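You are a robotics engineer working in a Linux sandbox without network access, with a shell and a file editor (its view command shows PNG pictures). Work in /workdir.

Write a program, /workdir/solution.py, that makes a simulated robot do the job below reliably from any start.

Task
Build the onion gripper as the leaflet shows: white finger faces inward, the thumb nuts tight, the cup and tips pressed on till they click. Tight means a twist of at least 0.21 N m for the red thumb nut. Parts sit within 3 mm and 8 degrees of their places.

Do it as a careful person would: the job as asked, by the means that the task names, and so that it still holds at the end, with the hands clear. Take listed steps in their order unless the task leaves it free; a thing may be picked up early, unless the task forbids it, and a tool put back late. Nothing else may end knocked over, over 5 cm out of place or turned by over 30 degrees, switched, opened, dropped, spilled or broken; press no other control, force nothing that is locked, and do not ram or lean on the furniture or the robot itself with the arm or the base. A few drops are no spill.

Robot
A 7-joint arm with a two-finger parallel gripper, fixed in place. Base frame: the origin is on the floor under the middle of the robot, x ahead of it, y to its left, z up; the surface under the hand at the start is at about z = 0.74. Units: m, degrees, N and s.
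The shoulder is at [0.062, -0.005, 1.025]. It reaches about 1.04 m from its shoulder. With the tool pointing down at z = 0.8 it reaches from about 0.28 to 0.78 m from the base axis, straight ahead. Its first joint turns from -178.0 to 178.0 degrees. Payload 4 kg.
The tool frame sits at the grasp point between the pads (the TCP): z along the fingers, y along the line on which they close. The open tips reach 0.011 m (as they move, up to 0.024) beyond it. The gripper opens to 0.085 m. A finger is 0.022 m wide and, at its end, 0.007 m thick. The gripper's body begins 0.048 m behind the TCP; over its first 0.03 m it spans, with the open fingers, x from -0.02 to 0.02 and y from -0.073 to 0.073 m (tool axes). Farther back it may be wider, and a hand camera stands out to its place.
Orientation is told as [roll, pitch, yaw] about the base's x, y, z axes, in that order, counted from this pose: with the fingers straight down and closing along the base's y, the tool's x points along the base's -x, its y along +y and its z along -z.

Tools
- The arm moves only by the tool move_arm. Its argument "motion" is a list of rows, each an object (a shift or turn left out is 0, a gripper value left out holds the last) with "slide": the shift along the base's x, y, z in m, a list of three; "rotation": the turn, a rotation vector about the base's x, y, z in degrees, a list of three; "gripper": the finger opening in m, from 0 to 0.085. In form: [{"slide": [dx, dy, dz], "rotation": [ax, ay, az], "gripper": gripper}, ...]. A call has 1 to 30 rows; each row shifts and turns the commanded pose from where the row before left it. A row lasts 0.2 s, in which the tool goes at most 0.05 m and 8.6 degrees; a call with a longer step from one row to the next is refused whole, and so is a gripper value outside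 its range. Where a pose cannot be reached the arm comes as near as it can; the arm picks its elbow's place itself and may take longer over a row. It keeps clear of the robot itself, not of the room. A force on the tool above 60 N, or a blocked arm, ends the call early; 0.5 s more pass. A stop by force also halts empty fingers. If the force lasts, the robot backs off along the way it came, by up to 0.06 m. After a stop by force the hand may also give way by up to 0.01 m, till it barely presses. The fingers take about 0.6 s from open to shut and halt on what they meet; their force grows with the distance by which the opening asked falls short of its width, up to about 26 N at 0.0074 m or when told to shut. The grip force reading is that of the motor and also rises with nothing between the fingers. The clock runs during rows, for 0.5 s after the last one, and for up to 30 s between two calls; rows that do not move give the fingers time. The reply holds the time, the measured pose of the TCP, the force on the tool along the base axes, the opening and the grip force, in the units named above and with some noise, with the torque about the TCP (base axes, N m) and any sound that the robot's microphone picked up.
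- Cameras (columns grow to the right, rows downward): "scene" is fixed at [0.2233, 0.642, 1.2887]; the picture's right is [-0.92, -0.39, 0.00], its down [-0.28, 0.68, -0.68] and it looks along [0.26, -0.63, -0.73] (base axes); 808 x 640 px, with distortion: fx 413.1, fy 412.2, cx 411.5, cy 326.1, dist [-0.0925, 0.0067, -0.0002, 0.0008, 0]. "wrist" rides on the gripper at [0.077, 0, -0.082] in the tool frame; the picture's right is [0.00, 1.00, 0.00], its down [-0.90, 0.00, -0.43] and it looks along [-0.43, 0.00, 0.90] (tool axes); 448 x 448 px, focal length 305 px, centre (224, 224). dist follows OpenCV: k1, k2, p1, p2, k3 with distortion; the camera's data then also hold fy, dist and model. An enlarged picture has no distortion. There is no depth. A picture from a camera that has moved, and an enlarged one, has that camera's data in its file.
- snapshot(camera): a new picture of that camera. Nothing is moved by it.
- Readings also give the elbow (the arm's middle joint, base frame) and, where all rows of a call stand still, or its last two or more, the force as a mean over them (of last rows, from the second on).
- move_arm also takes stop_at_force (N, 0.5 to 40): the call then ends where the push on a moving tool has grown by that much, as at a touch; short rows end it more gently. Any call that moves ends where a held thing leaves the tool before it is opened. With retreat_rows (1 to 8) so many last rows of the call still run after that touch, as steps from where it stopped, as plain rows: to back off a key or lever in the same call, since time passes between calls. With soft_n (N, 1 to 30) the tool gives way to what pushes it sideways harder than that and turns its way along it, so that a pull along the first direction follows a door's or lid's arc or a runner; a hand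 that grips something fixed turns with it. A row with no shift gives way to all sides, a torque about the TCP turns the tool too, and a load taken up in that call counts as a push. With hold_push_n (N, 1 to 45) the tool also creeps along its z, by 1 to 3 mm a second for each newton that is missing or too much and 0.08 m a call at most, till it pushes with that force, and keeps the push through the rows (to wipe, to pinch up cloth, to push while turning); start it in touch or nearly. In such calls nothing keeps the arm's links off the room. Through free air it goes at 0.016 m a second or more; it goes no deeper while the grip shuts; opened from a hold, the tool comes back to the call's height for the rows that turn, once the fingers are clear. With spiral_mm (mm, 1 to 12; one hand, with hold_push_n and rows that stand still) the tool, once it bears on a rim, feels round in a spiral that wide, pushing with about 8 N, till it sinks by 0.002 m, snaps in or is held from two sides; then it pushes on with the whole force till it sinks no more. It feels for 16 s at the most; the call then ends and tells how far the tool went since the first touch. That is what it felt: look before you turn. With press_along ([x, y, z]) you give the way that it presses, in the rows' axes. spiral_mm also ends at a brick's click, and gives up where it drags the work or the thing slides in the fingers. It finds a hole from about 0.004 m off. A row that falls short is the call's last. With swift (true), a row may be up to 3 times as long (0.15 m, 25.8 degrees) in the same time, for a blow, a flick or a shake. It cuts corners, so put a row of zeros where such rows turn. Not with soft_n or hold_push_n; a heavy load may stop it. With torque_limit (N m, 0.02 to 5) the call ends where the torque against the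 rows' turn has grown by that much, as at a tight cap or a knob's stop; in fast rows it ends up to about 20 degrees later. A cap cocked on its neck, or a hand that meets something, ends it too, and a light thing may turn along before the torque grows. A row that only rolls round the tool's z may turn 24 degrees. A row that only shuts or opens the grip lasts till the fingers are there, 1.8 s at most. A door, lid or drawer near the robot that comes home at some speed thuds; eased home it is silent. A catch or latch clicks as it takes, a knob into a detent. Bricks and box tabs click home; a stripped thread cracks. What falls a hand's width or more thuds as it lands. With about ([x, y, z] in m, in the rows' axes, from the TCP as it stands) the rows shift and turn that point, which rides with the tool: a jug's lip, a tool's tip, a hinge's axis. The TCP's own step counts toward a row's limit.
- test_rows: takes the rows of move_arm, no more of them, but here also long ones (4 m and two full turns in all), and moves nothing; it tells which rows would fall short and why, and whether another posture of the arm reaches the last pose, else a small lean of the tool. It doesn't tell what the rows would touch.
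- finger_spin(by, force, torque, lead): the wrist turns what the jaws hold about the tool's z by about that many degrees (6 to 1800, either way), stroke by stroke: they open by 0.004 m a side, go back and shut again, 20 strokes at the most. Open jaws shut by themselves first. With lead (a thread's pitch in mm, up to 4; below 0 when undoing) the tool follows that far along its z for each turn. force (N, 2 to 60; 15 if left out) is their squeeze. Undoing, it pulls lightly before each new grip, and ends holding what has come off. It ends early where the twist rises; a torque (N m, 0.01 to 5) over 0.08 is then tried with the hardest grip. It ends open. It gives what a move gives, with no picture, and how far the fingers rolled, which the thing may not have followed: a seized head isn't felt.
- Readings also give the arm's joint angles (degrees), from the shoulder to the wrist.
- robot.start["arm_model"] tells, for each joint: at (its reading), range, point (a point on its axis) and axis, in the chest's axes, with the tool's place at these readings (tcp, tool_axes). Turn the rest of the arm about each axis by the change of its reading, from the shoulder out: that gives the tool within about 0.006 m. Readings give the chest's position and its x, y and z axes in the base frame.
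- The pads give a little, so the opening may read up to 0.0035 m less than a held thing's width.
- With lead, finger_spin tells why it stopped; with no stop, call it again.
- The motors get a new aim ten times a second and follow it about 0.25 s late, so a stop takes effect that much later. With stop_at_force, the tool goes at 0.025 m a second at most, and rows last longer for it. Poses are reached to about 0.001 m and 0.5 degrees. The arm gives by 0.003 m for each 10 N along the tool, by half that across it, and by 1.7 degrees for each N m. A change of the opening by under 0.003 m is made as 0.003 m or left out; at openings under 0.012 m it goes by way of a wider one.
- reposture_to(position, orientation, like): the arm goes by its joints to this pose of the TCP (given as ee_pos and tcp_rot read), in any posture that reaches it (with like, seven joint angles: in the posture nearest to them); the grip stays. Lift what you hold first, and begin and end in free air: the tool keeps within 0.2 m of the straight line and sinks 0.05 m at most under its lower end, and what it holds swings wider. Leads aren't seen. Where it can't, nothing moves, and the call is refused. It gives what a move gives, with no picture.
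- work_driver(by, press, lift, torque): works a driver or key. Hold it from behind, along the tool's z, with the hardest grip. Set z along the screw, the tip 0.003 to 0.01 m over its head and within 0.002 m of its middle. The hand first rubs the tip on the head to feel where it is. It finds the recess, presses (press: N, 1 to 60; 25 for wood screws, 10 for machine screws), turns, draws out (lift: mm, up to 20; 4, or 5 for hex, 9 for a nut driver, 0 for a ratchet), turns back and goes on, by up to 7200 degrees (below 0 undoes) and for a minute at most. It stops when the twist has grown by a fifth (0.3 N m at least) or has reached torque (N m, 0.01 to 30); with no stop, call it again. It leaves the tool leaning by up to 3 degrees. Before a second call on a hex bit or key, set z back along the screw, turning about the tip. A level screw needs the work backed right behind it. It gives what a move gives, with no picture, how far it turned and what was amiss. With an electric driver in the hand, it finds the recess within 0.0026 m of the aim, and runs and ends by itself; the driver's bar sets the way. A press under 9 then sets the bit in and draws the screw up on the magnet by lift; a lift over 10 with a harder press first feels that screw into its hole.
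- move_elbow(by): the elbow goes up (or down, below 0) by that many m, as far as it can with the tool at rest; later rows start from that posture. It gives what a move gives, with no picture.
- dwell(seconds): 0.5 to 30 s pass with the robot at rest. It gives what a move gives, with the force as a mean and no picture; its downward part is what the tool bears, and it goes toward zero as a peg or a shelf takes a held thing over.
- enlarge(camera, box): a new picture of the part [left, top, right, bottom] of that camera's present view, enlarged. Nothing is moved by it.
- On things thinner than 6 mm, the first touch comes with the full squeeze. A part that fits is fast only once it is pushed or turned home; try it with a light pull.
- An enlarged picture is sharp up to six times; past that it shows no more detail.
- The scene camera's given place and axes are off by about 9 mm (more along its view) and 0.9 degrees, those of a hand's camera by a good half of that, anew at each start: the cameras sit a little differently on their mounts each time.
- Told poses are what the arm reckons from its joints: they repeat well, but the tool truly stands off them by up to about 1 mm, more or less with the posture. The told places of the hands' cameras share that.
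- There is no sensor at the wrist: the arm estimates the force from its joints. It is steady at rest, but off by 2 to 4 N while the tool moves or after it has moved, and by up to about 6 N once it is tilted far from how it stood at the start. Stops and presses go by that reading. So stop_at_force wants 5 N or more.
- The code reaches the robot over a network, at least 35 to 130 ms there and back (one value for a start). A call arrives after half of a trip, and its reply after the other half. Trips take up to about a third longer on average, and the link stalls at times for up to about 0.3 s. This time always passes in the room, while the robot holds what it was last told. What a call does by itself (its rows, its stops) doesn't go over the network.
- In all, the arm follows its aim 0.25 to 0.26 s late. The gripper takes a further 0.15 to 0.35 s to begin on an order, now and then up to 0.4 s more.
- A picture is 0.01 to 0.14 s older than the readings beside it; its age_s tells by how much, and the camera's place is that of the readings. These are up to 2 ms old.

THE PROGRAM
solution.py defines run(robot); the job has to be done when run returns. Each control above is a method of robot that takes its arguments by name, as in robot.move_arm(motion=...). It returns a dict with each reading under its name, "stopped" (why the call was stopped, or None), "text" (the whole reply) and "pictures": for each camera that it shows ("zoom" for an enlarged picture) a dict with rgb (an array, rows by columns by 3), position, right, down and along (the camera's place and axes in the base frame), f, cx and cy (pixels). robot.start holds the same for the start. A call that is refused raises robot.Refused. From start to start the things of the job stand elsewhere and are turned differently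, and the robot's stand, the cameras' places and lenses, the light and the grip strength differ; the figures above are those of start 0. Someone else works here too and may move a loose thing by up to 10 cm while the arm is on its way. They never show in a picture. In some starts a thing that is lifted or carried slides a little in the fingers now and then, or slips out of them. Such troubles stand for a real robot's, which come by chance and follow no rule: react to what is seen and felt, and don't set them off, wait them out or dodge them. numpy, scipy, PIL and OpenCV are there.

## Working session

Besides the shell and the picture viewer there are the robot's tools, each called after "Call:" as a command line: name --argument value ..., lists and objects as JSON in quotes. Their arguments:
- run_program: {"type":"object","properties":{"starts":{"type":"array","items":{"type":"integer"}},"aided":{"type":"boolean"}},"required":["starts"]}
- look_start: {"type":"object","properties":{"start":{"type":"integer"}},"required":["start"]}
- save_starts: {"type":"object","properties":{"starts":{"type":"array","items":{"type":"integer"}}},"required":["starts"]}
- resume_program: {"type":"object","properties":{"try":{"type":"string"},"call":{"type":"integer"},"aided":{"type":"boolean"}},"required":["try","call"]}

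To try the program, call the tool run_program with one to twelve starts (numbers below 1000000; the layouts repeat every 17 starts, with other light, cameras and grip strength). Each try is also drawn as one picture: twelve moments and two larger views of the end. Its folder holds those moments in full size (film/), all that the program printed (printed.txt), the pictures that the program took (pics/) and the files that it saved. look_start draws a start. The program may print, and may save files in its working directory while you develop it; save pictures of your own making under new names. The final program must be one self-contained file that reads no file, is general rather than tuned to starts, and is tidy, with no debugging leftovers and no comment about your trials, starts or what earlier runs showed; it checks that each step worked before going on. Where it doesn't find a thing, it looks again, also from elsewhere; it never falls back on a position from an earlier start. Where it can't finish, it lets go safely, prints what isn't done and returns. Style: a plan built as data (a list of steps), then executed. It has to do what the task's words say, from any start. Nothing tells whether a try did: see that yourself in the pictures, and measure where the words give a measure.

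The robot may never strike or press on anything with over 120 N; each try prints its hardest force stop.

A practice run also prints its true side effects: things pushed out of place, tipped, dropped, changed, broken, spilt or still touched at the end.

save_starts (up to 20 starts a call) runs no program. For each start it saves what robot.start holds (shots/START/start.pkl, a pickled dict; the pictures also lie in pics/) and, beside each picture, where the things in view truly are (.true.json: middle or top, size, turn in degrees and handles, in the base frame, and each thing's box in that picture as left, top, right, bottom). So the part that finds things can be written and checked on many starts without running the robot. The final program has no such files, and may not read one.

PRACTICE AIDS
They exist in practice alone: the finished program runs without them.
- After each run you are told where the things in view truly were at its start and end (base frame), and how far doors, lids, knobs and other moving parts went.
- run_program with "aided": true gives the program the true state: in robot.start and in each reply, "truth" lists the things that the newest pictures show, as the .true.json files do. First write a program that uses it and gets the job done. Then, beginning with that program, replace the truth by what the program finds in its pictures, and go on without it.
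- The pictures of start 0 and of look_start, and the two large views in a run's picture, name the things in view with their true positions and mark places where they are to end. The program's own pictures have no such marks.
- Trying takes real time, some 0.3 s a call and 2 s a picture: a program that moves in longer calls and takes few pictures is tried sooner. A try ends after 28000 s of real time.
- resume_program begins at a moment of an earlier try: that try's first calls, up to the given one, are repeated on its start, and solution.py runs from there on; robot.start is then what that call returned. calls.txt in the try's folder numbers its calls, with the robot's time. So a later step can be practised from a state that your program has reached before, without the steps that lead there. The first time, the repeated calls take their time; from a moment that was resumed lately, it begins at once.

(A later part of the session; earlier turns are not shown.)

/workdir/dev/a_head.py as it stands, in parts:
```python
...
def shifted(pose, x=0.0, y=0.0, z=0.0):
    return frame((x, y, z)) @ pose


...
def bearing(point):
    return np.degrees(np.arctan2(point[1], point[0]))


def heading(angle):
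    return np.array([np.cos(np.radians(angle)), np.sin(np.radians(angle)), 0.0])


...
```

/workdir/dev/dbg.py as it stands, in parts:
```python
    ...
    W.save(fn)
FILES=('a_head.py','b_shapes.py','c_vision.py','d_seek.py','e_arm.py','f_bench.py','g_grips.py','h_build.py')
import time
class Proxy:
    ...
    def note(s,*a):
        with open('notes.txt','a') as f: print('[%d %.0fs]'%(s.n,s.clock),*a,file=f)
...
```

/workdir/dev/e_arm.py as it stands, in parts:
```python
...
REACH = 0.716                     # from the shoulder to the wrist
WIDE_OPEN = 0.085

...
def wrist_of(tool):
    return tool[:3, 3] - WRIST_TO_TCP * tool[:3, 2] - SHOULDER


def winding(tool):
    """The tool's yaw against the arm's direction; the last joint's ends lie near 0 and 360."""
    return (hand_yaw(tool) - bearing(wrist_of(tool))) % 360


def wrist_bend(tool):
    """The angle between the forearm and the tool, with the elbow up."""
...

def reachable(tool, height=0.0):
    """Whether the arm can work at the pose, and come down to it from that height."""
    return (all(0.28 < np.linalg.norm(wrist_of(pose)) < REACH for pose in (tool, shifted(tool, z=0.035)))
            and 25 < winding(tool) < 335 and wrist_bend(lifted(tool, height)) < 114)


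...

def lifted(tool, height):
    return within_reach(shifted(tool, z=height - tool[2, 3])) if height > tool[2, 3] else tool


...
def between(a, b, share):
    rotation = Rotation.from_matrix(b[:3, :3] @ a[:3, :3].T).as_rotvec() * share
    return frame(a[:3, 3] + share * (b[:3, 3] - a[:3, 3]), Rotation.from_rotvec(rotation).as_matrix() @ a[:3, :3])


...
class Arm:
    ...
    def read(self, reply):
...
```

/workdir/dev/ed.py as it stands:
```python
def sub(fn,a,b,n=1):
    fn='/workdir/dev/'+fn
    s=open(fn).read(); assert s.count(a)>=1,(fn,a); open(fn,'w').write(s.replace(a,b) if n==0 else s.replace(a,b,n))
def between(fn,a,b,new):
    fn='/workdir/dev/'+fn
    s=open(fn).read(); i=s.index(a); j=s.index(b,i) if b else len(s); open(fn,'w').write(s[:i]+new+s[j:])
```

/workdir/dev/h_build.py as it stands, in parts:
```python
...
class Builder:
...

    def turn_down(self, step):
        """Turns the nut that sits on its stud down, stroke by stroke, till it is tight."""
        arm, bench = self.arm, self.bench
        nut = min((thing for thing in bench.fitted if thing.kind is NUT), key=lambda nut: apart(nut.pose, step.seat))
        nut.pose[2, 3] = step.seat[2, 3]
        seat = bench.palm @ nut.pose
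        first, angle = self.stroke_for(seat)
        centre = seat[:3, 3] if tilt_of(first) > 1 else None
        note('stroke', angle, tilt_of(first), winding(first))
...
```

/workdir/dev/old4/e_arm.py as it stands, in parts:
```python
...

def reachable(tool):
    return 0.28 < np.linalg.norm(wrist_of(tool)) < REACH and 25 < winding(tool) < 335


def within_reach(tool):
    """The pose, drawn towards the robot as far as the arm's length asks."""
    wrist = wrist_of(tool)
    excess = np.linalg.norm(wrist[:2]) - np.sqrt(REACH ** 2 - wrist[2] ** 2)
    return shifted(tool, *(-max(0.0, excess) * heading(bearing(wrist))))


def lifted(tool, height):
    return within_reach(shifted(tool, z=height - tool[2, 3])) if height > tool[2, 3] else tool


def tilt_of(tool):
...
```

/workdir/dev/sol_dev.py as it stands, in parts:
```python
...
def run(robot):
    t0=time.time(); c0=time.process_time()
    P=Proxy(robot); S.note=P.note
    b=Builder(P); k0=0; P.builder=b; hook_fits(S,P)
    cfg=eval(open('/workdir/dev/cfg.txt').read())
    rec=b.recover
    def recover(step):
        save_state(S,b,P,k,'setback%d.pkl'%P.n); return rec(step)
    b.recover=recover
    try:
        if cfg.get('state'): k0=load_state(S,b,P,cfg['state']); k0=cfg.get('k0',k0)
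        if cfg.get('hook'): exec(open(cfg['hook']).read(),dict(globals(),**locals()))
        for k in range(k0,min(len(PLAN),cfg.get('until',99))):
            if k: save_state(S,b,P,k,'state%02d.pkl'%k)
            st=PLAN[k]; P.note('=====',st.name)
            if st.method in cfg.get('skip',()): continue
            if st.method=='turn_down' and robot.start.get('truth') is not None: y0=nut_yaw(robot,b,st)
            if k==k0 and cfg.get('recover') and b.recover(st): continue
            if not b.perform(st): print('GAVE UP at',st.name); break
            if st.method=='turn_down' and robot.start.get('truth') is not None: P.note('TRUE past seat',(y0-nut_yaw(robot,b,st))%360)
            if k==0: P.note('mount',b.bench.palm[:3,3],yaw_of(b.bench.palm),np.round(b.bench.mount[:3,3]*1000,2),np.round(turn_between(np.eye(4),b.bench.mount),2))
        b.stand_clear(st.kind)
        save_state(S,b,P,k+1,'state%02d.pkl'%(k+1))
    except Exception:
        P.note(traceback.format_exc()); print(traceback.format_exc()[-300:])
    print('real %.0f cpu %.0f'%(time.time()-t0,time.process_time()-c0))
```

```bash
cd /workdir; python3 - <<'E'
import sys; sys.path.insert(0,'/workdir/dev')
from ed import *
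between('e_arm.py','def reachable(tool, height=0.0):','def lifted(','''def reachable(tool):
    return 0.28 < np.linalg.norm(wrist_of(tool)) < REACH and 25 < winding(tool) < 335 and wrist_bend(tool) < BEND


def within_reach(tool):
    """The pose, drawn towards the robot as far as the arm's length and the wrist's range ask."""
    wrist = wrist_of(tool)
    inward, radius = -heading(bearing(wrist)), np.linalg.norm(wrist[:2])
    draw = max(0.0, radius - np.sqrt(REACH ** 2 - wrist[2] ** 2))
    while radius - draw > 0.3 and wrist_bend(shifted(tool, *(draw * inward))) > BEND:
        draw += 0.005
    return shifted(tool, *(draw * inward))


''')
sub('e_arm.py',"WIDE_OPEN = 0.085","BEND = 114                        # the most between the forearm and the tool\nWIDE_OPEN = 0.085")
s=open('dev/hook_drop.py').read().split('\n')
s[1]="_lay=int(cfg['lay'].get(tuple(np.round(robot.start['ee_pos'],3)),-1))"
E
sed -n '/^def wrist_bend/,/^def lifted/p' dev/e_arm.py; python3 - <<'E'
import pickle
d=pickle.load(open('/workdir/shots/0/start.pkl','rb')); print(d.keys())
E
cat runs/041_start42/printed.txt | head -3; ls runs/041_start42
```

```text
def wrist_bend(tool):
    """The angle between the forearm and the tool, with the elbow up."""
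    wrist = wrist_of(tool)
    span = np.linalg.norm(wrist)
    pitch = np.arcsin(wrist[2] / span) - np.arccos((FOREARM ** 2 + span ** 2 - UPPER_ARM ** 2) / (2 * FOREARM * span))
    forearm = heading(bearing(wrist)) * np.cos(pitch) + [0, 0, np.sin(pitch)]
    return np.degrees(np.arccos(forearm @ tool[:3, 2]))


def reachable(tool):
    return 0.28 < np.linalg.norm(wrist_of(tool)) < REACH and 25 < winding(tool) < 335 and wrist_bend(tool) < BEND


def within_reach(tool):
    """The pose, drawn towards the robot as far as the arm's length and the wrist's range ask."""
    wrist = wrist_of(tool)
    inward, radius = -heading(bearing(wrist)), np.linalg.norm(wrist[:2])
    draw = max(0.0, radius - np.sqrt(REACH ** 2 - wrist[2] ** 2))
    while radius - draw > 0.3 and wrist_bend(shifted(tool, *(draw * inward))) > BEND:
        draw += 0.005
    return shifted(tool, *(draw * inward))


def lifted(tool, height):
dict_keys(['stopped', 'text', 'clock', 'ee_pos', 'tcp_rot', 'contact_force', 'moment', 'grip_width', 'finger_force', 'joint angles', 'elbow', 'chest position', 'chest axes', 'pictures', 'arm_model'])
Traceback (most recent call last):
  File "solution.py", line 21, in run
    if cfg.get('hook'): exec(open(cfg['hook']).read(),dict(globals(),**locals()))
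film
film.png
fits
notes.txt
pics
printed.txt
solution.py
```

```bash
cd /workdir; python3 - <<'E'
s=open('dev/hook_drop.py').read().split('\n')
s[1]="""for _lay in range(99):
    try: os.mkdir('/workdir/dev/slots/%d'%_lay); break
    except FileExistsError: pass
P.note('CONFIG',cfg['drops'][_lay])"""
open('dev/hook_drop.py','w').write('\n'.join(s))
d=[('stem',0.45,1,2),('stem',0.65,1,2),('stem',0.85,1,2),('finger',0.45,1,10),('finger',0.6,2,10),('finger','palm',3,10),('plate',0.35,1,12),('plate',0.6,1,12),('plate',0.85,1,12),('nut','palm',2,19),('finger',0.35,4,10),('sleeve',0.6,2,6)]
open('dev/cfg.txt','w').write(repr({'hook':'/workdir/dev/hook_drop.py','drops':d,'skip':('turn_down',)}))
E
rm -rf dev/slots; mkdir dev/slots; cat dev/hook_drop.py | head -8
```

```text
# drops one part on purpose, on the way to the palm or over it
for _lay in range(99):
    try: os.mkdir('/workdir/dev/slots/%d'%_lay); break
    except FileExistsError: pass
P.note('CONFIG',cfg['drops'][_lay])
_kind,_share,_nth,cfg['until']=cfg['drops'][_lay]
def _install(b=b,P=P,S=S,_kind=_kind,_share=_share,_nth=_nth):
    travel=b.arm.travel; seen=[0]
```

Call:
run_program --starts '[34,35,36,37,38,42,43,45,48,57,63,66]'

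```text
start 34: the program ran to its end; ended at 962 s after 466 calls; force stops 0; side effects: none; picture: runs/043_start34/film.png
truly, at the start (base frame, m): gripper palm middle [0.466, 0.235, 0.774], turned -60.0 degrees; bellows finger middle [0.314, 0.528, 0.791], turned 67.0 degrees; bellows finger middle [0.218, 0.472, 0.791], turned -65.0 degrees; bellows finger middle [0.34, 0.473, 0.791], turned -40.0 degrees; bellows finger middle [0.387, 0.433, 0.791], turned -40.0 degrees; spacer sleeve middle [0.551, 0.111, 0.751], turned -45.0 degrees; spacer sleeve middle [0.595, 0.067, 0.751], turned -45.0 degrees; spacer sleeve middle [0.622, 0.039, 0.751], turned -150.0 degrees; spacer sleeve middle [0.683, -0.021, 0.751], turned -45.0 degrees; suction stem middle [0.301, 0.589, 0.771], turned -46.0 degrees; clamp plate middle [0.705, 0.133, 0.761], turned -45.0 degrees; red thumb nut middle [0.511, 0.069, 0.752], turned -45.0 degrees; finger tip middle [0.276, 0.455, 0.756], turned 131.0 degrees; red thumb nut middle [0.554, 0.026, 0.752], turned -45.0 degrees; finger tip middle [0.194, 0.52, 0.756], turned -85.0 degrees; red thumb nut middle [0.598, -0.018, 0.752], turned -45.0 degrees
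truly, at the end (base frame, m): gripper palm middle [0.466, 0.235, 0.774], turned -60.0 degrees; bellows finger middle [0.314, 0.528, 0.791], turned 66.0 degrees; bellows finger middle [0.218, 0.472, 0.791], turned -65.0 degrees; bellows finger middle [0.264, 0.409, 0.791], turned -15.0 degrees; bellows finger middle [0.305, 0.468, 0.791], turned -30.0 degrees; spacer sleeve middle [0.551, 0.111, 0.751], turned -45.0 degrees; spacer sleeve middle [0.595, 0.067, 0.751], turned -45.0 degrees; spacer sleeve middle [0.622, 0.039, 0.751], turned -150.0 degrees; spacer sleeve middle [0.683, -0.021, 0.751], turned -45.0 degrees; suction stem middle [0.466, 0.235, 0.795], turned -135.0 degrees; clamp plate middle [0.705, 0.133, 0.761], turned -45.0 degrees; red thumb nut middle [0.511, 0.069, 0.752], turned -45.0 degrees; finger tip middle [0.448, 0.37, 0.752], turned -4.0 degrees; red thumb nut middle [0.554, 0.026, 0.752], turned -45.0 degrees; finger tip middle [0.194, 0.52, 0.756], turned -85.0 degrees; red thumb nut middle [0.598, -0.018, 0.752], turned -45.0 degrees
stem in: the stem slipped out of the hand
stem in: the finger was missed
stem in: there is no way to take the part
real 800 cpu 317

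start 35: the program ran to its end; ended at 376 s after 297 calls; force stops 0; side effects: none; picture: runs/043_start35/film.png
truly, at the start (base frame, m): gripper palm middle [0.458, 0.256, 0.774], turned -164.0 degrees; bellows finger middle [0.291, 0.625, 0.791], turned 50.0 degrees; bellows finger middle [0.318, 0.543, 0.791], turned 146.0 degrees; bellows finger middle [0.386, 0.505, 0.791], turned -45.0 degrees; bellows finger middle [0.43, 0.461, 0.791], turned -45.0 degrees; spacer sleeve middle [0.587, 0.146, 0.751], turned -45.0 degrees; spacer sleeve middle [0.631, 0.102, 0.751], turned -45.0 degrees; spacer sleeve middle [0.65, 0.066, 0.751], turned -71.0 degrees; spacer sleeve middle [0.718, 0.014, 0.751], turned -45.0 degrees; suction stem middle [0.237, 0.524, 0.775], turned -102.0 degrees; clamp plate middle [0.74, 0.168, 0.761], turned -45.0 degrees; red thumb nut middle [0.546, 0.105, 0.752], turned -45.0 degrees; finger tip middle [0.326, 0.484, 0.756], turned -156.0 degrees; red thumb nut middle [0.59, 0.061, 0.752], turned -45.0 degrees; finger tip middle [0.217, 0.462, 0.756], turned -78.0 degrees; red thumb nut middle [0.634, 0.017, 0.752], turned -45.0 degrees
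truly, at the end (base frame, m): gripper palm middle [0.458, 0.257, 0.774], turned -164.0 degrees; bellows finger middle [0.444, 0.305, 0.811], turned 16.0 degrees; bellows finger middle [0.41, 0.242, 0.811], turned 106.0 degrees; bellows finger middle [0.472, 0.209, 0.811], turned -163.0 degrees; bellows finger middle [0.506, 0.271, 0.811], turned -74.0 degrees; spacer sleeve middle [0.531, 0.217, 0.783], turned -55.0 degrees; spacer sleeve middle [0.418, 0.184, 0.783], turned -59.0 degrees; spacer sleeve middle [0.386, 0.296, 0.783], turned 33.0 degrees; spacer sleeve middle [0.497, 0.329, 0.783], turned -15.0 degrees; suction stem middle [0.458, 0.257, 0.795], turned -145.0 degrees; clamp plate middle [0.74, 0.168, 0.761], turned -45.0 degrees; red thumb nut middle [0.546, 0.105, 0.752], turned -45.0 degrees; finger tip middle [0.326, 0.484, 0.756], turned -156.0 degrees; red thumb nut middle [0.59, 0.061, 0.752], turned -45.0 degrees; finger tip middle [0.217, 0.462, 0.756], turned -78.0 degrees; red thumb nut middle [0.634, 0.017, 0.752], turned -45.0 degrees
sleeve 1 on: the sleeve does not stand as it seemed to
real 312 cpu 44

start 36: the program ran to its end; ended at 492 s after 367 calls; force stops 0; side effects: none; picture: runs/043_start36/film.png
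truly, at the start (base frame, m): gripper palm middle [0.571, 0.299, 0.774], turned 29.0 degrees; bellows finger middle [0.256, 0.5, 0.791], turned -88.0 degrees; bellows finger middle [0.435, 0.586, 0.791], turned -71.0 degrees; bellows finger middle [0.449, 0.523, 0.791], turned -43.0 degrees; bellows finger middle [0.494, 0.481, 0.791], turned -43.0 degrees; spacer sleeve middle [0.658, 0.146, 0.751], turned -45.0 degrees; spacer sleeve middle [0.701, 0.102, 0.751], turned -45.0 degrees; spacer sleeve middle [0.732, 0.042, 0.751], turned -68.0 degrees; spacer sleeve middle [0.809, -0.008, 0.751], turned 71.0 degrees; suction stem middle [0.292, 0.537, 0.775], turned 142.0 degrees; clamp plate middle [0.811, 0.168, 0.761], turned -45.0 degrees; red thumb nut middle [0.617, 0.105, 0.752], turned -45.0 degrees; finger tip middle [0.369, 0.488, 0.756], turned 48.0 degrees; red thumb nut middle [0.66, 0.061, 0.752], turned -45.0 degrees; finger tip middle [0.354, 0.583, 0.756], turned 0.0 degrees; red thumb nut middle [0.704, 0.017, 0.752], turned -45.0 degrees
truly, at the end (base frame, m): gripper palm middle [0.571, 0.299, 0.774], turned 29.0 degrees; bellows finger middle [0.527, 0.274, 0.811], turned 119.0 degrees; bellows finger middle [0.595, 0.256, 0.811], turned -151.0 degrees; bellows finger middle [0.547, 0.343, 0.811], turned 29.0 degrees; bellows finger middle [0.614, 0.324, 0.811], turned -61.0 degrees; spacer sleeve middle [0.593, 0.378, 0.783], turned -35.0 degrees; spacer sleeve middle [0.492, 0.321, 0.783], turned -33.0 degrees; spacer sleeve middle [0.548, 0.22, 0.783], turned -69.0 degrees; spacer sleeve middle [0.649, 0.277, 0.783], turned 51.0 degrees; suction stem middle [0.57, 0.299, 0.795], turned 111.0 degrees; clamp plate middle [0.811, 0.168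, 0.761], turned -45.0 degrees; red thumb nut middle [0.617, 0.105, 0.752], turned -45.0 degrees; finger tip middle [0.369, 0.488, 0.756], turned 48.0 degrees; red thumb nut middle [0.66, 0.061, 0.752], turned -45.0 degrees; finger tip middle [0.354, 0.583, 0.756], turned 0.0 degrees; red thumb nut middle [0.704, 0.017, 0.752], turned -45.0 degrees
sleeve 4 on: the sleeve is not gripped squarely
finger 4 in: the finger slipped out of the hand
real 378 cpu 66

start 37: the program ran to its end; ended at 606 s after 515 calls; force stops 0; side effects: none; picture: runs/043_start37/film.png
truly, at the start (base frame, m): gripper palm middle [0.568, 0.239, 0.774], turned 148.0 degrees; bellows finger middle [0.385, 0.573, 0.791], turned 52.0 degrees; bellows finger middle [0.467, 0.519, 0.791], turned -134.0 degrees; bellows finger middle [0.488, 0.474, 0.791], turned -46.0 degrees; bellows finger middle [0.532, 0.43, 0.791], turned -46.0 degrees; spacer sleeve middle [0.693, 0.111, 0.751], turned -45.0 degrees; spacer sleeve middle [0.737, 0.067, 0.751], turned -45.0 degrees; spacer sleeve middle [0.792, 0.029, 0.751], turned 38.0 degrees; spacer sleeve middle [0.824, -0.021, 0.751], turned -45.0 degrees; suction stem middle [0.447, 0.613, 0.771], turned -22.0 degrees; clamp plate middle [0.846, 0.133, 0.761], turned -45.0 degrees; red thumb nut middle [0.652, 0.07, 0.752], turned -45.0 degrees; finger tip middle [0.302, 0.466, 0.756], turned -46.0 degrees; red thumb nut middle [0.696, 0.026, 0.752], turned -45.0 degrees; finger tip middle [0.373, 0.419, 0.756], turned 78.0 degrees; red thumb nut middle [0.74, -0.018, 0.752], turned -45.0 degrees
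truly, at the end (base frame, m): gripper palm middle [0.568, 0.239, 0.774], turned 148.0 degrees; bellows finger middle [0.53, 0.263, 0.813], turned 58.0 degrees; bellows finger middle [0.542, 0.196, 0.811], turned 148.0 degrees; bellows finger middle [0.61, 0.212, 0.811], turned -122.0 degrees; bellows finger middle [0.595, 0.281, 0.811], turned -32.0 degrees; spacer sleeve middle [0.648, 0.257, 0.783], turned -36.0 degrees; spacer sleeve middle [0.488, 0.221, 0.783], turned 51.0 degrees; spacer sleeve middle [0.587, 0.159, 0.783], turned -32.0 degrees; suction stem middle [0.567, 0.239, 0.795], turned -54.0 degrees; clamp plate middle [0.537, 0.315, 0.812], turned 32.0 degrees; red thumb nut middle [0.652, 0.07, 0.752], turned -45.0 degrees; finger tip middle [0.302, 0.466, 0.756], turned -46.0 degrees; red thumb nut middle [0.696, 0.026, 0.752], turned -45.0 degrees; finger tip middle [0.373, 0.419, 0.756], turned 78.0 degrees; red thumb nut middle [0.74, -0.018, 0.752], turned -45.0 degrees; finger tip middle [0.388, 0.377, 0.756], turned -46.0 degrees
plate on: the plate slipped out of the hand
plate on: the palm was not found
plate on: the palm was not found
plate on: the palm was not found
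plate on: the palm was not found
plate on: the palm was not found
GAVE UP at plate on
real 434 cpu 62

start 38: the program ran to its end; ended at 248 s after 192 calls; force stops 0; side effects: none; picture: runs/043_start38/film.png
truly, at the start (base frame, m): gripper palm middle [0.411, 0.217, 0.774], turned -76.0 degrees; bellows finger middle [0.263, 0.557, 0.791], turned -45.0 degrees; bellows finger middle [0.336, 0.523, 0.791], turned 27.0 degrees; bellows finger middle [0.351, 0.47, 0.791], turned -45.0 degrees; bellows finger middle [0.394, 0.426, 0.791], turned -45.0 degrees; spacer sleeve middle [0.551, 0.111, 0.751], turned -45.0 degrees; spacer sleeve middle [0.595, 0.067, 0.751], turned -45.0 degrees; spacer sleeve middle [0.609, 0.024, 0.751], turned 73.0 degrees; spacer sleeve middle [0.683, -0.041, 0.751], turned 118.0 degrees; suction stem middle [0.244, 0.504, 0.775], turned -121.0 degrees; clamp plate middle [0.705, 0.133, 0.761], turned -45.0 degrees; red thumb nut middle [0.511, 0.069, 0.752], turned -45.0 degrees; finger tip middle [0.237, 0.445, 0.756], turned 94.0 degrees; red thumb nut middle [0.554, 0.026, 0.752], turned -45.0 degrees; finger tip middle [0.173, 0.479, 0.756], turned -175.0 degrees; red thumb nut middle [0.598, -0.018, 0.752], turned -45.0 degrees
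truly, at the end (base frame, m): gripper palm middle [0.411, 0.217, 0.774], turned -76.0 degrees; bellows finger middle [0.263, 0.557, 0.791], turned -45.0 degrees; bellows finger middle [0.336, 0.523, 0.791], turned 27.0 degrees; bellows finger middle [0.351, 0.47, 0.791], turned -45.0 degrees; bellows finger middle [0.394, 0.426, 0.791], turned -45.0 degrees; spacer sleeve middle [0.453, 0.287, 0.783], turned -36.0 degrees; spacer sleeve middle [0.368, 0.148, 0.783], turned 7.0 degrees; spacer sleeve middle [0.481, 0.175, 0.783], turned 55.0 degrees; spacer sleeve middle [0.34, 0.26, 0.783], turned 130.0 degrees; suction stem middle [0.41, 0.217, 0.795], turned -167.0 degrees; clamp plate middle [0.705, 0.132, 0.761], turned -45.0 degrees; red thumb nut middle [0.511, 0.069, 0.752], turned -45.0 degrees; finger tip middle [0.237, 0.445, 0.756], turned 94.0 degrees; red thumb nut middle [0.555, 0.025, 0.752], turned -45.0 degrees; finger tip middle [0.173, 0.479, 0.756], turned -175.0 degrees; red thumb nut middle [0.599, -0.018, 0.752], turned -45.0 degrees
sleeve 2 on: the sleeve slipped out of the hand
real 219 cpu 29

start 42: the program ran to its end; ended at 547 s after 424 calls; force stops 0; side effects: none; picture: runs/043_start42/film.png
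truly, at the start (base frame, m): gripper palm middle [0.403, 0.216, 0.774], turned 128.0 degrees; bellows finger middle [0.188, 0.513, 0.791], turned -4.0 degrees; bellows finger middle [0.256, 0.477, 0.791], turned 58.0 degrees; bellows finger middle [0.351, 0.47, 0.791], turned -45.0 degrees; bellows finger middle [0.394, 0.426, 0.791], turned -45.0 degrees; spacer sleeve middle [0.551, 0.111, 0.751], turned -45.0 degrees; spacer sleeve middle [0.595, 0.067, 0.751], turned -45.0 degrees; spacer sleeve middle [0.625, 0.023, 0.751], turned -178.0 degrees; spacer sleeve middle [0.666, -0.025, 0.751], turned 124.0 degrees; suction stem middle [0.319, 0.591, 0.771], turned -54.0 degrees; clamp plate middle [0.705, 0.133, 0.761], turned -45.0 degrees; red thumb nut middle [0.511, 0.069, 0.752], turned -45.0 degrees; finger tip middle [0.286, 0.551, 0.756], turned -174.0 degrees; red thumb nut middle [0.554, 0.026, 0.752], turned -45.0 degrees; finger tip middle [0.298, 0.456, 0.756], turned -176.0 degrees; red thumb nut middle [0.598, -0.018, 0.752], turned -45.0 degrees
truly, at the end (base frame, m): gripper palm middle [0.403, 0.216, 0.774], turned 128.0 degrees; bellows finger middle [0.434, 0.177, 0.811], turned -142.0 degrees; bellows finger middle [0.373, 0.256, 0.811], turned 38.0 degrees; bellows finger middle [0.364, 0.186, 0.811], turned 128.0 degrees; bellows finger middle [0.443, 0.247, 0.811], turned -52.0 degrees; suction stem middle [0.403, 0.216, 0.795], turned -75.0 degrees; clamp plate middle [0.404, 0.216, 0.793], turned -52.0 degrees; red thumb nut middle [0.485, 0.206, 0.81], turned -76.0 degrees; finger tip middle [0.286, 0.551, 0.756], turned -174.0 degrees; red thumb nut middle [0.394, 0.135, 0.81], turned 38.0 degrees; finger tip middle [0.298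, 0.456, 0.756], turned -176.0 degrees; red thumb nut middle [0.413, 0.298, 0.81], turned 38.0 degrees; finger tip middle [0.252, 0.371, 0.756], turned -45.0 degrees; red thumb nut middle [0.322, 0.226, 0.81], turned -52.0 degrees; finger tip middle [0.295, 0.327, 0.756], turned -45.0 degrees; suction cup middle [0.313, 0.405, 0.759], turned -45.0 degrees
real 389 cpu 41

start 43: the program ran to its end; ended at 118 s after 81 calls; force stops 0; side effects: none; picture: runs/043_start43/film.png
truly, at the start (base frame, m): gripper palm middle [0.537, 0.247, 0.774], turned -27.0 degrees; bellows finger middle [0.283, 0.491, 0.791], turned 100.0 degrees; bellows finger middle [0.383, 0.522, 0.791], turned -46.0 degrees; bellows finger middle [0.426, 0.477, 0.791], turned -46.0 degrees; bellows finger middle [0.468, 0.432, 0.791], turned -46.0 degrees; spacer sleeve middle [0.622, 0.111, 0.751], turned -45.0 degrees; spacer sleeve middle [0.666, 0.067, 0.751], turned -45.0 degrees; spacer sleeve middle [0.71, 0.007, 0.751], turned -134.0 degrees; spacer sleeve middle [0.752, -0.007, 0.751], turned -165.0 degrees; suction stem middle [0.338, 0.462, 0.775], turned 65.0 degrees; clamp plate middle [0.776, 0.133, 0.761], turned -45.0 degrees; red thumb nut middle [0.581, 0.07, 0.752], turned -45.0 degrees; finger tip middle [0.239, 0.471, 0.756], turned -46.0 degrees; red thumb nut middle [0.625, 0.026, 0.752], turned -45.0 degrees; finger tip middle [0.319, 0.548, 0.756], turned 10.0 degrees; red thumb nut middle [0.669, -0.018, 0.752], turned -45.0 degrees
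truly, at the end (base frame, m): gripper palm middle [0.537, 0.247, 0.774], turned -27.0 degrees; bellows finger middle [0.283, 0.491, 0.791], turned 100.0 degrees; bellows finger middle [0.383, 0.522, 0.791], turned -46.0 degrees; bellows finger middle [0.426, 0.477, 0.791], turned -46.0 degrees; bellows finger middle [0.468, 0.432, 0.791], turned -46.0 degrees; spacer sleeve middle [0.622, 0.111, 0.751], turned -45.0 degrees; suction stem middle [0.537, 0.247, 0.795], turned 66.0 degrees; clamp plate middle [0.776, 0.133, 0.761], turned -45.0 degrees; red thumb nut middle [0.581, 0.07, 0.752], turned -45.0 degrees; finger tip middle [0.239, 0.471, 0.756], turned -46.0 degrees; finger tip middle [0.319, 0.548, 0.756], turned 10.0 degrees; finger tip middle [0.324, 0.381, 0.756], turned -46.0 degrees; finger tip middle [0.367, 0.336, 0.756], turned -46.0 degrees; suction cup middle [0.387, 0.414, 0.759], turned -46.0 degrees; clamp plate tray middle [0.732, 0.089, 0.749], turned -45.0 degrees; finger tray middle [0.354, 0.451, 0.746], turned -46.0 degrees
stem in: the stem slipped out of the hand
real 142 cpu 24

start 45: the program ran to its end; ended at 119 s after 86 calls; force stops 0; side effects: none; picture: runs/043_start45/film.png
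truly, at the start (base frame, m): gripper palm middle [0.59, 0.249, 0.774], turned -21.0 degrees; bellows finger middle [0.39, 0.55, 0.791], turned 0.0 degrees; bellows finger middle [0.433, 0.526, 0.791], turned -45.0 degrees; bellows finger middle [0.492, 0.47, 0.791], turned -45.0 degrees; bellows finger middle [0.536, 0.426, 0.791], turned -45.0 degrees; spacer sleeve middle [0.693, 0.111, 0.751], turned -45.0 degrees; spacer sleeve middle [0.737, 0.067, 0.751], turned -45.0 degrees; spacer sleeve middle [0.781, 0.023, 0.751], turned -45.0 degrees; spacer sleeve middle [0.856, -0.032, 0.751], turned 94.0 degrees; suction stem middle [0.384, 0.476, 0.775], turned -45.0 degrees; clamp plate middle [0.846, 0.133, 0.761], turned -45.0 degrees; red thumb nut middle [0.652, 0.07, 0.752], turned -45.0 degrees; finger tip middle [0.336, 0.498, 0.756], turned 24.0 degrees; red thumb nut middle [0.696, 0.026, 0.752], turned -45.0 degrees; finger tip middle [0.379, 0.417, 0.756], turned -153.0 degrees; red thumb nut middle [0.74, -0.018, 0.752], turned -45.0 degrees
truly, at the end (base frame, m): gripper palm middle [0.59, 0.249, 0.774], turned -21.0 degrees; bellows finger middle [0.39, 0.55, 0.791], turned 0.0 degrees; bellows finger middle [0.433, 0.526, 0.791], turned -45.0 degrees; bellows finger middle [0.492, 0.47, 0.791], turned -45.0 degrees; bellows finger middle [0.536, 0.426, 0.791], turned -45.0 degrees; spacer sleeve middle [0.693, 0.111, 0.751], turned -45.0 degrees; spacer sleeve middle [0.737, 0.067, 0.751], turned -45.0 degrees; spacer sleeve middle [0.781, 0.023, 0.751], turned -45.0 degrees; spacer sleeve middle [0.856, -0.032, 0.751], turned 94.0 degrees; suction stem middle [0.589, 0.249, 0.795], turned -73.0 degrees; clamp plate middle [0.846, 0.133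, 0.761], turned -45.0 degrees; red thumb nut middle [0.652, 0.07, 0.752], turned -45.0 degrees; finger tip middle [0.336, 0.498, 0.756], turned 24.0 degrees; red thumb nut middle [0.696, 0.026, 0.752], turned -45.0 degrees; finger tip middle [0.379, 0.417, 0.756], turned -153.0 degrees; red thumb nut middle [0.74, -0.018, 0.752], turned -45.0 degrees
stem in: the stem slipped out of the hand
real 146 cpu 26

start 48: the program ran to its end; ended at 1771 s after 1037 calls; force stops 0; side effects: none; picture: runs/043_start48/film.png
truly, at the start (base frame, m): gripper palm middle [0.458, -0.229, 0.774], turned -98.0 degrees; bellows finger middle [0.572, 0.104, 0.791], turned -80.0 degrees; bellows finger middle [0.545, 0.052, 0.791], turned -90.0 degrees; bellows finger middle [0.545, -0.01, 0.791], turned -90.0 degrees; bellows finger middle [0.544, -0.072, 0.791], turned -90.0 degrees; spacer sleeve middle [0.418, -0.412, 0.751], turned -90.0 degrees; spacer sleeve middle [0.418, -0.474, 0.751], turned -90.0 degrees; spacer sleeve middle [0.418, -0.536, 0.751], turned -90.0 degrees; spacer sleeve middle [0.425, -0.627, 0.751], turned 99.0 degrees; suction stem middle [0.47, 0.127, 0.775], turned -143.0 degrees; clamp plate middle [0.542, -0.505, 0.761], turned -90.0 degrees; red thumb nut middle [0.36, -0.412, 0.752], turned -90.0 degrees; finger tip middle [0.396, 0.055, 0.756], turned 177.0 degrees; red thumb nut middle [0.36, -0.474, 0.752], turned -90.0 degrees; finger tip middle [0.463, 0.067, 0.756], turned 111.0 degrees; red thumb nut middle [0.36, -0.536, 0.752], turned -90.0 degrees
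truly, at the end (base frame, m): gripper palm middle [0.458, -0.229, 0.774], turned -98.0 degrees; bellows finger middle [0.465, -0.18, 0.811], turned -8.0 degrees; bellows finger middle [0.408, -0.223, 0.811], turned 82.0 degrees; bellows finger middle [0.507, -0.237, 0.811], turned -98.0 degrees; bellows finger middle [0.451, -0.279, 0.811], turned 172.0 degrees; spacer sleeve middle [0.409, -0.164, 0.783], turned -68.0 degrees; spacer sleeve middle [0.392, -0.278, 0.783], turned -63.0 degrees; spacer sleeve middle [0.523, -0.18, 0.783], turned -49.0 degrees; spacer sleeve middle [0.508, -0.295, 0.783], turned 120.0 degrees; suction stem middle [0.458, -0.229, 0.795], turned 178.0 degrees; clamp plate middle [0.542, -0.505, 0.761], turned -90.0 degrees; red thumb nut middle [0.36, -0.412, 0.752], turned -90.0 degrees; finger tip middle [0.396, 0.055, 0.756], turned 177.0 degrees; red thumb nut middle [0.36, -0.474, 0.752], turned -90.0 degrees; finger tip middle [0.463, 0.067, 0.756], turned 111.0 degrees; red thumb nut middle [0.36, -0.536, 0.752], turned -90.0 degrees
finger 2 in: the finger slipped out of the hand
finger 4 in: no finger was found
finger 4 in: no finger was found
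real 1343 cpu 564

start 57: the program ran to its end; ended at 419 s after 339 calls; force stops 0; side effects: none; picture: runs/043_start57/film.png
truly, at the start (base frame, m): gripper palm middle [0.458, 0.213, 0.774], turned -56.0 degrees; bellows finger middle [0.369, 0.513, 0.791], turned 115.0 degrees; bellows finger middle [0.292, 0.534, 0.791], turned -98.0 degrees; bellows finger middle [0.413, 0.471, 0.791], turned -47.0 degrees; bellows finger middle [0.455, 0.425, 0.791], turned -47.0 degrees; spacer sleeve middle [0.623, 0.108, 0.751], turned -43.0 degrees; spacer sleeve middle [0.669, 0.065, 0.751], turned -43.0 degrees; spacer sleeve middle [0.701, 0.053, 0.751], turned 23.0 degrees; spacer sleeve middle [0.759, -0.019, 0.751], turned -43.0 degrees; suction stem middle [0.305, 0.481, 0.775], turned -47.0 degrees; clamp plate middle [0.776, 0.135, 0.761], turned -43.0 degrees; red thumb nut middle [0.584, 0.066, 0.752], turned -43.0 degrees; finger tip middle [0.253, 0.5, 0.756], turned 165.0 degrees; red thumb nut middle [0.629, 0.023, 0.752], turned -43.0 degrees; finger tip middle [0.317, 0.433, 0.756], turned 56.0 degrees; red thumb nut middle [0.674, -0.019, 0.752], turned -43.0 degrees
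truly, at the end (base frame, m): gripper palm middle [0.458, 0.213, 0.774], turned -56.0 degrees; bellows finger middle [0.43, 0.253, 0.811], turned 34.0 degrees; bellows finger middle [0.416, 0.185, 0.811], turned 124.0 degrees; bellows finger middle [0.499, 0.24, 0.811], turned -56.0 degrees; bellows finger middle [0.486, 0.171, 0.811], turned -146.0 degrees; spacer sleeve middle [0.473, 0.292, 0.783], turned -31.0 degrees; spacer sleeve middle [0.378, 0.228, 0.783], turned -9.0 degrees; spacer sleeve middle [0.443, 0.132, 0.783], turned 29.0 degrees; spacer sleeve middle [0.538, 0.197, 0.783], turned -23.0 degrees; suction stem middle [0.458, 0.212, 0.795], turned -88.0 degrees; clamp plate middle [0.776, 0.135, 0.761], turned -43.0 degrees; red thumb nut middle [0.584, 0.066, 0.752], turned -43.0 degrees; finger tip middle [0.253, 0.5, 0.756], turned 165.0 degrees; red thumb nut middle [0.629, 0.023, 0.752], turned -43.0 degrees; finger tip middle [0.317, 0.434, 0.756], turned 56.0 degrees; red thumb nut middle [0.674, -0.019, 0.752], turned -43.0 degrees
finger 1 in: the finger slipped out of the hand
real 355 cpu 63

start 63: the program ran to its end; ended at 410 s after 349 calls; force stops 0; side effects: none; picture: runs/043_start63/film.png
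truly, at the start (base frame, m): gripper palm middle [0.461, 0.28, 0.774], turned 146.0 degrees; bellows finger middle [0.292, 0.586, 0.791], turned 1.0 degrees; bellows finger middle [0.406, 0.605, 0.791], turned -57.0 degrees; bellows finger middle [0.421, 0.54, 0.791], turned -45.0 degrees; bellows finger middle [0.465, 0.497, 0.791], turned -45.0 degrees; spacer sleeve middle [0.611, 0.168, 0.751], turned -44.0 degrees; spacer sleeve middle [0.656, 0.125, 0.751], turned -44.0 degrees; spacer sleeve middle [0.678, 0.08, 0.751], turned 132.0 degrees; spacer sleeve middle [0.746, 0.04, 0.751], turned -44.0 degrees; suction stem middle [0.31, 0.52, 0.775], turned 170.0 degrees; clamp plate middle [0.764, 0.194, 0.761], turned -44.0 degrees; red thumb nut middle [0.571, 0.126, 0.752], turned -44.0 degrees; finger tip middle [0.361, 0.696, 0.752], turned -86.0 degrees; red thumb nut middle [0.616, 0.083, 0.752], turned -44.0 degrees; finger tip middle [0.314, 0.641, 0.756], turned -13.0 degrees; red thumb nut middle [0.661, 0.04, 0.752], turned -44.0 degrees
truly, at the end (base frame, m): gripper palm middle [0.461, 0.28, 0.774], turned 146.0 degrees; bellows finger middle [0.42, 0.309, 0.811], turned 56.0 degrees; bellows finger middle [0.433, 0.239, 0.811], turned 146.0 degrees; bellows finger middle [0.489, 0.322, 0.811], turned -35.0 degrees; bellows finger middle [0.502, 0.253, 0.811], turned -124.0 degrees; suction stem middle [0.46, 0.28, 0.795], turned 150.0 degrees; clamp plate middle [0.461, 0.28, 0.793], turned 56.0 degrees; red thumb nut middle [0.571, 0.126, 0.752], turned -44.0 degrees; finger tip middle [0.361, 0.696, 0.752], turned -86.0 degrees; red thumb nut middle [0.616, 0.083, 0.752], turned -44.0 degrees; finger tip middle [0.314, 0.641, 0.756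], turned -13.0 degrees; finger tip middle [0.322, 0.441, 0.756], turned -45.0 degrees; finger tip middle [0.366, 0.398, 0.756], turned -45.0 degrees; suction cup middle [0.384, 0.476, 0.759], turned -45.0 degrees; clamp plate tray middle [0.721, 0.149, 0.749], turned -44.0 degrees; finger tray middle [0.35, 0.513, 0.746], turned -45.0 degrees
plate on: the plate slipped out of the hand
real 321 cpu 44

start 66: the program ran to its end; ended at 1305 s after 996 calls; force stops 0; side effects: none; picture: runs/043_start66/film.png
truly, at the start (base frame, m): gripper palm middle [0.605, 0.17, 0.774], turned -147.0 degrees; bellows finger middle [0.386, 0.403, 0.791], turned 148.0 degrees; bellows finger middle [0.484, 0.5, 0.791], turned -40.0 degrees; bellows finger middle [0.531, 0.461, 0.791], turned -40.0 degrees; bellows finger middle [0.579, 0.421, 0.791], turned -40.0 degrees; spacer sleeve middle [0.728, 0.075, 0.751], turned -45.0 degrees; spacer sleeve middle [0.772, 0.031, 0.751], turned -45.0 degrees; spacer sleeve middle [0.796, -0.005, 0.751], turned -92.0 degrees; spacer sleeve middle [0.837, -0.049, 0.751], turned -116.0 degrees; suction stem middle [0.443, 0.432, 0.775], turned -125.0 degrees; clamp plate middle [0.882, 0.097, 0.761], turned -45.0 degrees; red thumb nut middle [0.687, 0.034, 0.752], turned -45.0 degrees; finger tip middle [0.435, 0.54, 0.756], turned -129.0 degrees; red thumb nut middle [0.731, -0.01, 0.752], turned -45.0 degrees; finger tip middle [0.398, 0.507, 0.756], turned 0.0 degrees; red thumb nut middle [0.775, -0.053, 0.752], turned -45.0 degrees
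truly, at the end (base frame, m): gripper palm middle [0.605, 0.17, 0.774], turned -147.0 degrees; bellows finger middle [0.578, 0.212, 0.811], turned 33.0 degrees; bellows finger middle [0.646, 0.197, 0.811], turned -57.0 degrees; bellows finger middle [0.563, 0.143, 0.811], turned 123.0 degrees; bellows finger middle [0.632, 0.128, 0.811], turned -147.0 degrees; spacer sleeve middle [0.622, 0.25, 0.783], turned -27.0 degrees; spacer sleeve middle [0.525, 0.187, 0.783], turned -8.0 degrees; spacer sleeve middle [0.588, 0.09, 0.783], turned -117.0 degrees; suction stem middle [0.604, 0.17, 0.795], turned -151.0 degrees; clamp plate middle [0.758, 0.168, 0.784], turned -36.0 degrees; red thumb nut middle [0.687, 0.034, 0.752], turned -45.0 degrees; finger tip middle [0.435, 0.54, 0.756], turned -129.0 degrees; red thumb nut middle [0.731, -0.01, 0.752], turned -45.0 degrees; finger tip middle [0.398, 0.507, 0.756], turned 0.0 degrees; red thumb nut middle [0.775, -0.053, 0.752], turned -45.0 degrees; finger tip middle [0.442, 0.353, 0.756], turned -40.0 degrees
plate on: the plate slipped out of the hand
plate on: no plate was found
plate on: no plate was found
plate on: no plate was found
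plate on: no plate was found
plate on: no plate was found
GAVE UP at plate on
real 956 cpu 262
```

```bash
cd /workdir; ls; ls dev; wc -l dev/[a-h]_*.py; python3 dev/build.py; cat dev/cfg.txt
```

```text
__pycache__
dev
lib0.py
m1.py
m2.py
mont.py
pics
runs
shots
solution.py
start0
__pycache__
a_head.py
b_shapes.py
build.py
c_vision.py
cfg.txt
d_seek.py
dbg.py
e_arm.py
ed.py
f_bench.py
final.py
g_grips.py
h_build.py
head.py
hook_drop.py
m13.pkl
old1
old2
old3
old4
plist.py
show.py
slots
sol_dev.py
stats.py
t1.py
t10.py
t11.py
t12.py
t13.py
t14.py
t15.py
t16.py
t17.py
t18.py
t19.py
t2.py
t20.py
t21.py
t22.py
t23.py
t24.py
t25.py
t26.py
t27.py
t3.py
t4.py
t5.py
t6.py
t7.py
t8.py
t9.py
   85 dev/a_head.py
  125 dev/b_shapes.py
  215 dev/c_vision.py
  139 dev/d_seek.py
  225 dev/e_arm.py
  335 dev/f_bench.py
  128 dev/g_grips.py
  640 dev/h_build.py
 1892 total
never read: ['__init__', '_']
unused in bed_down {'step'}
unused in get_ready {'step'}
1866 lines; long: [323, 499, 561, 771, 818, 937, 1215, 1565]
{'hook': '/workdir/dev/hook_drop.py', 'drops': [('stem', 0.45, 1, 2), ('stem', 0.65, 1, 2), ('stem', 0.85, 1, 2), ('finger', 0.45, 1, 10), ('finger', 0.6, 2, 10), ('finger', 'palm', 3, 10), ('plate', 0.35, 1, 12), ('plate', 0.6, 1, 12), ('plate', 0.85, 1, 12), ('nut', 'palm', 2, 19), ('finger', 0.35, 4, 10), ('sleeve', 0.6, 2, 6)], 'skip': ('turn_down',)}
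```

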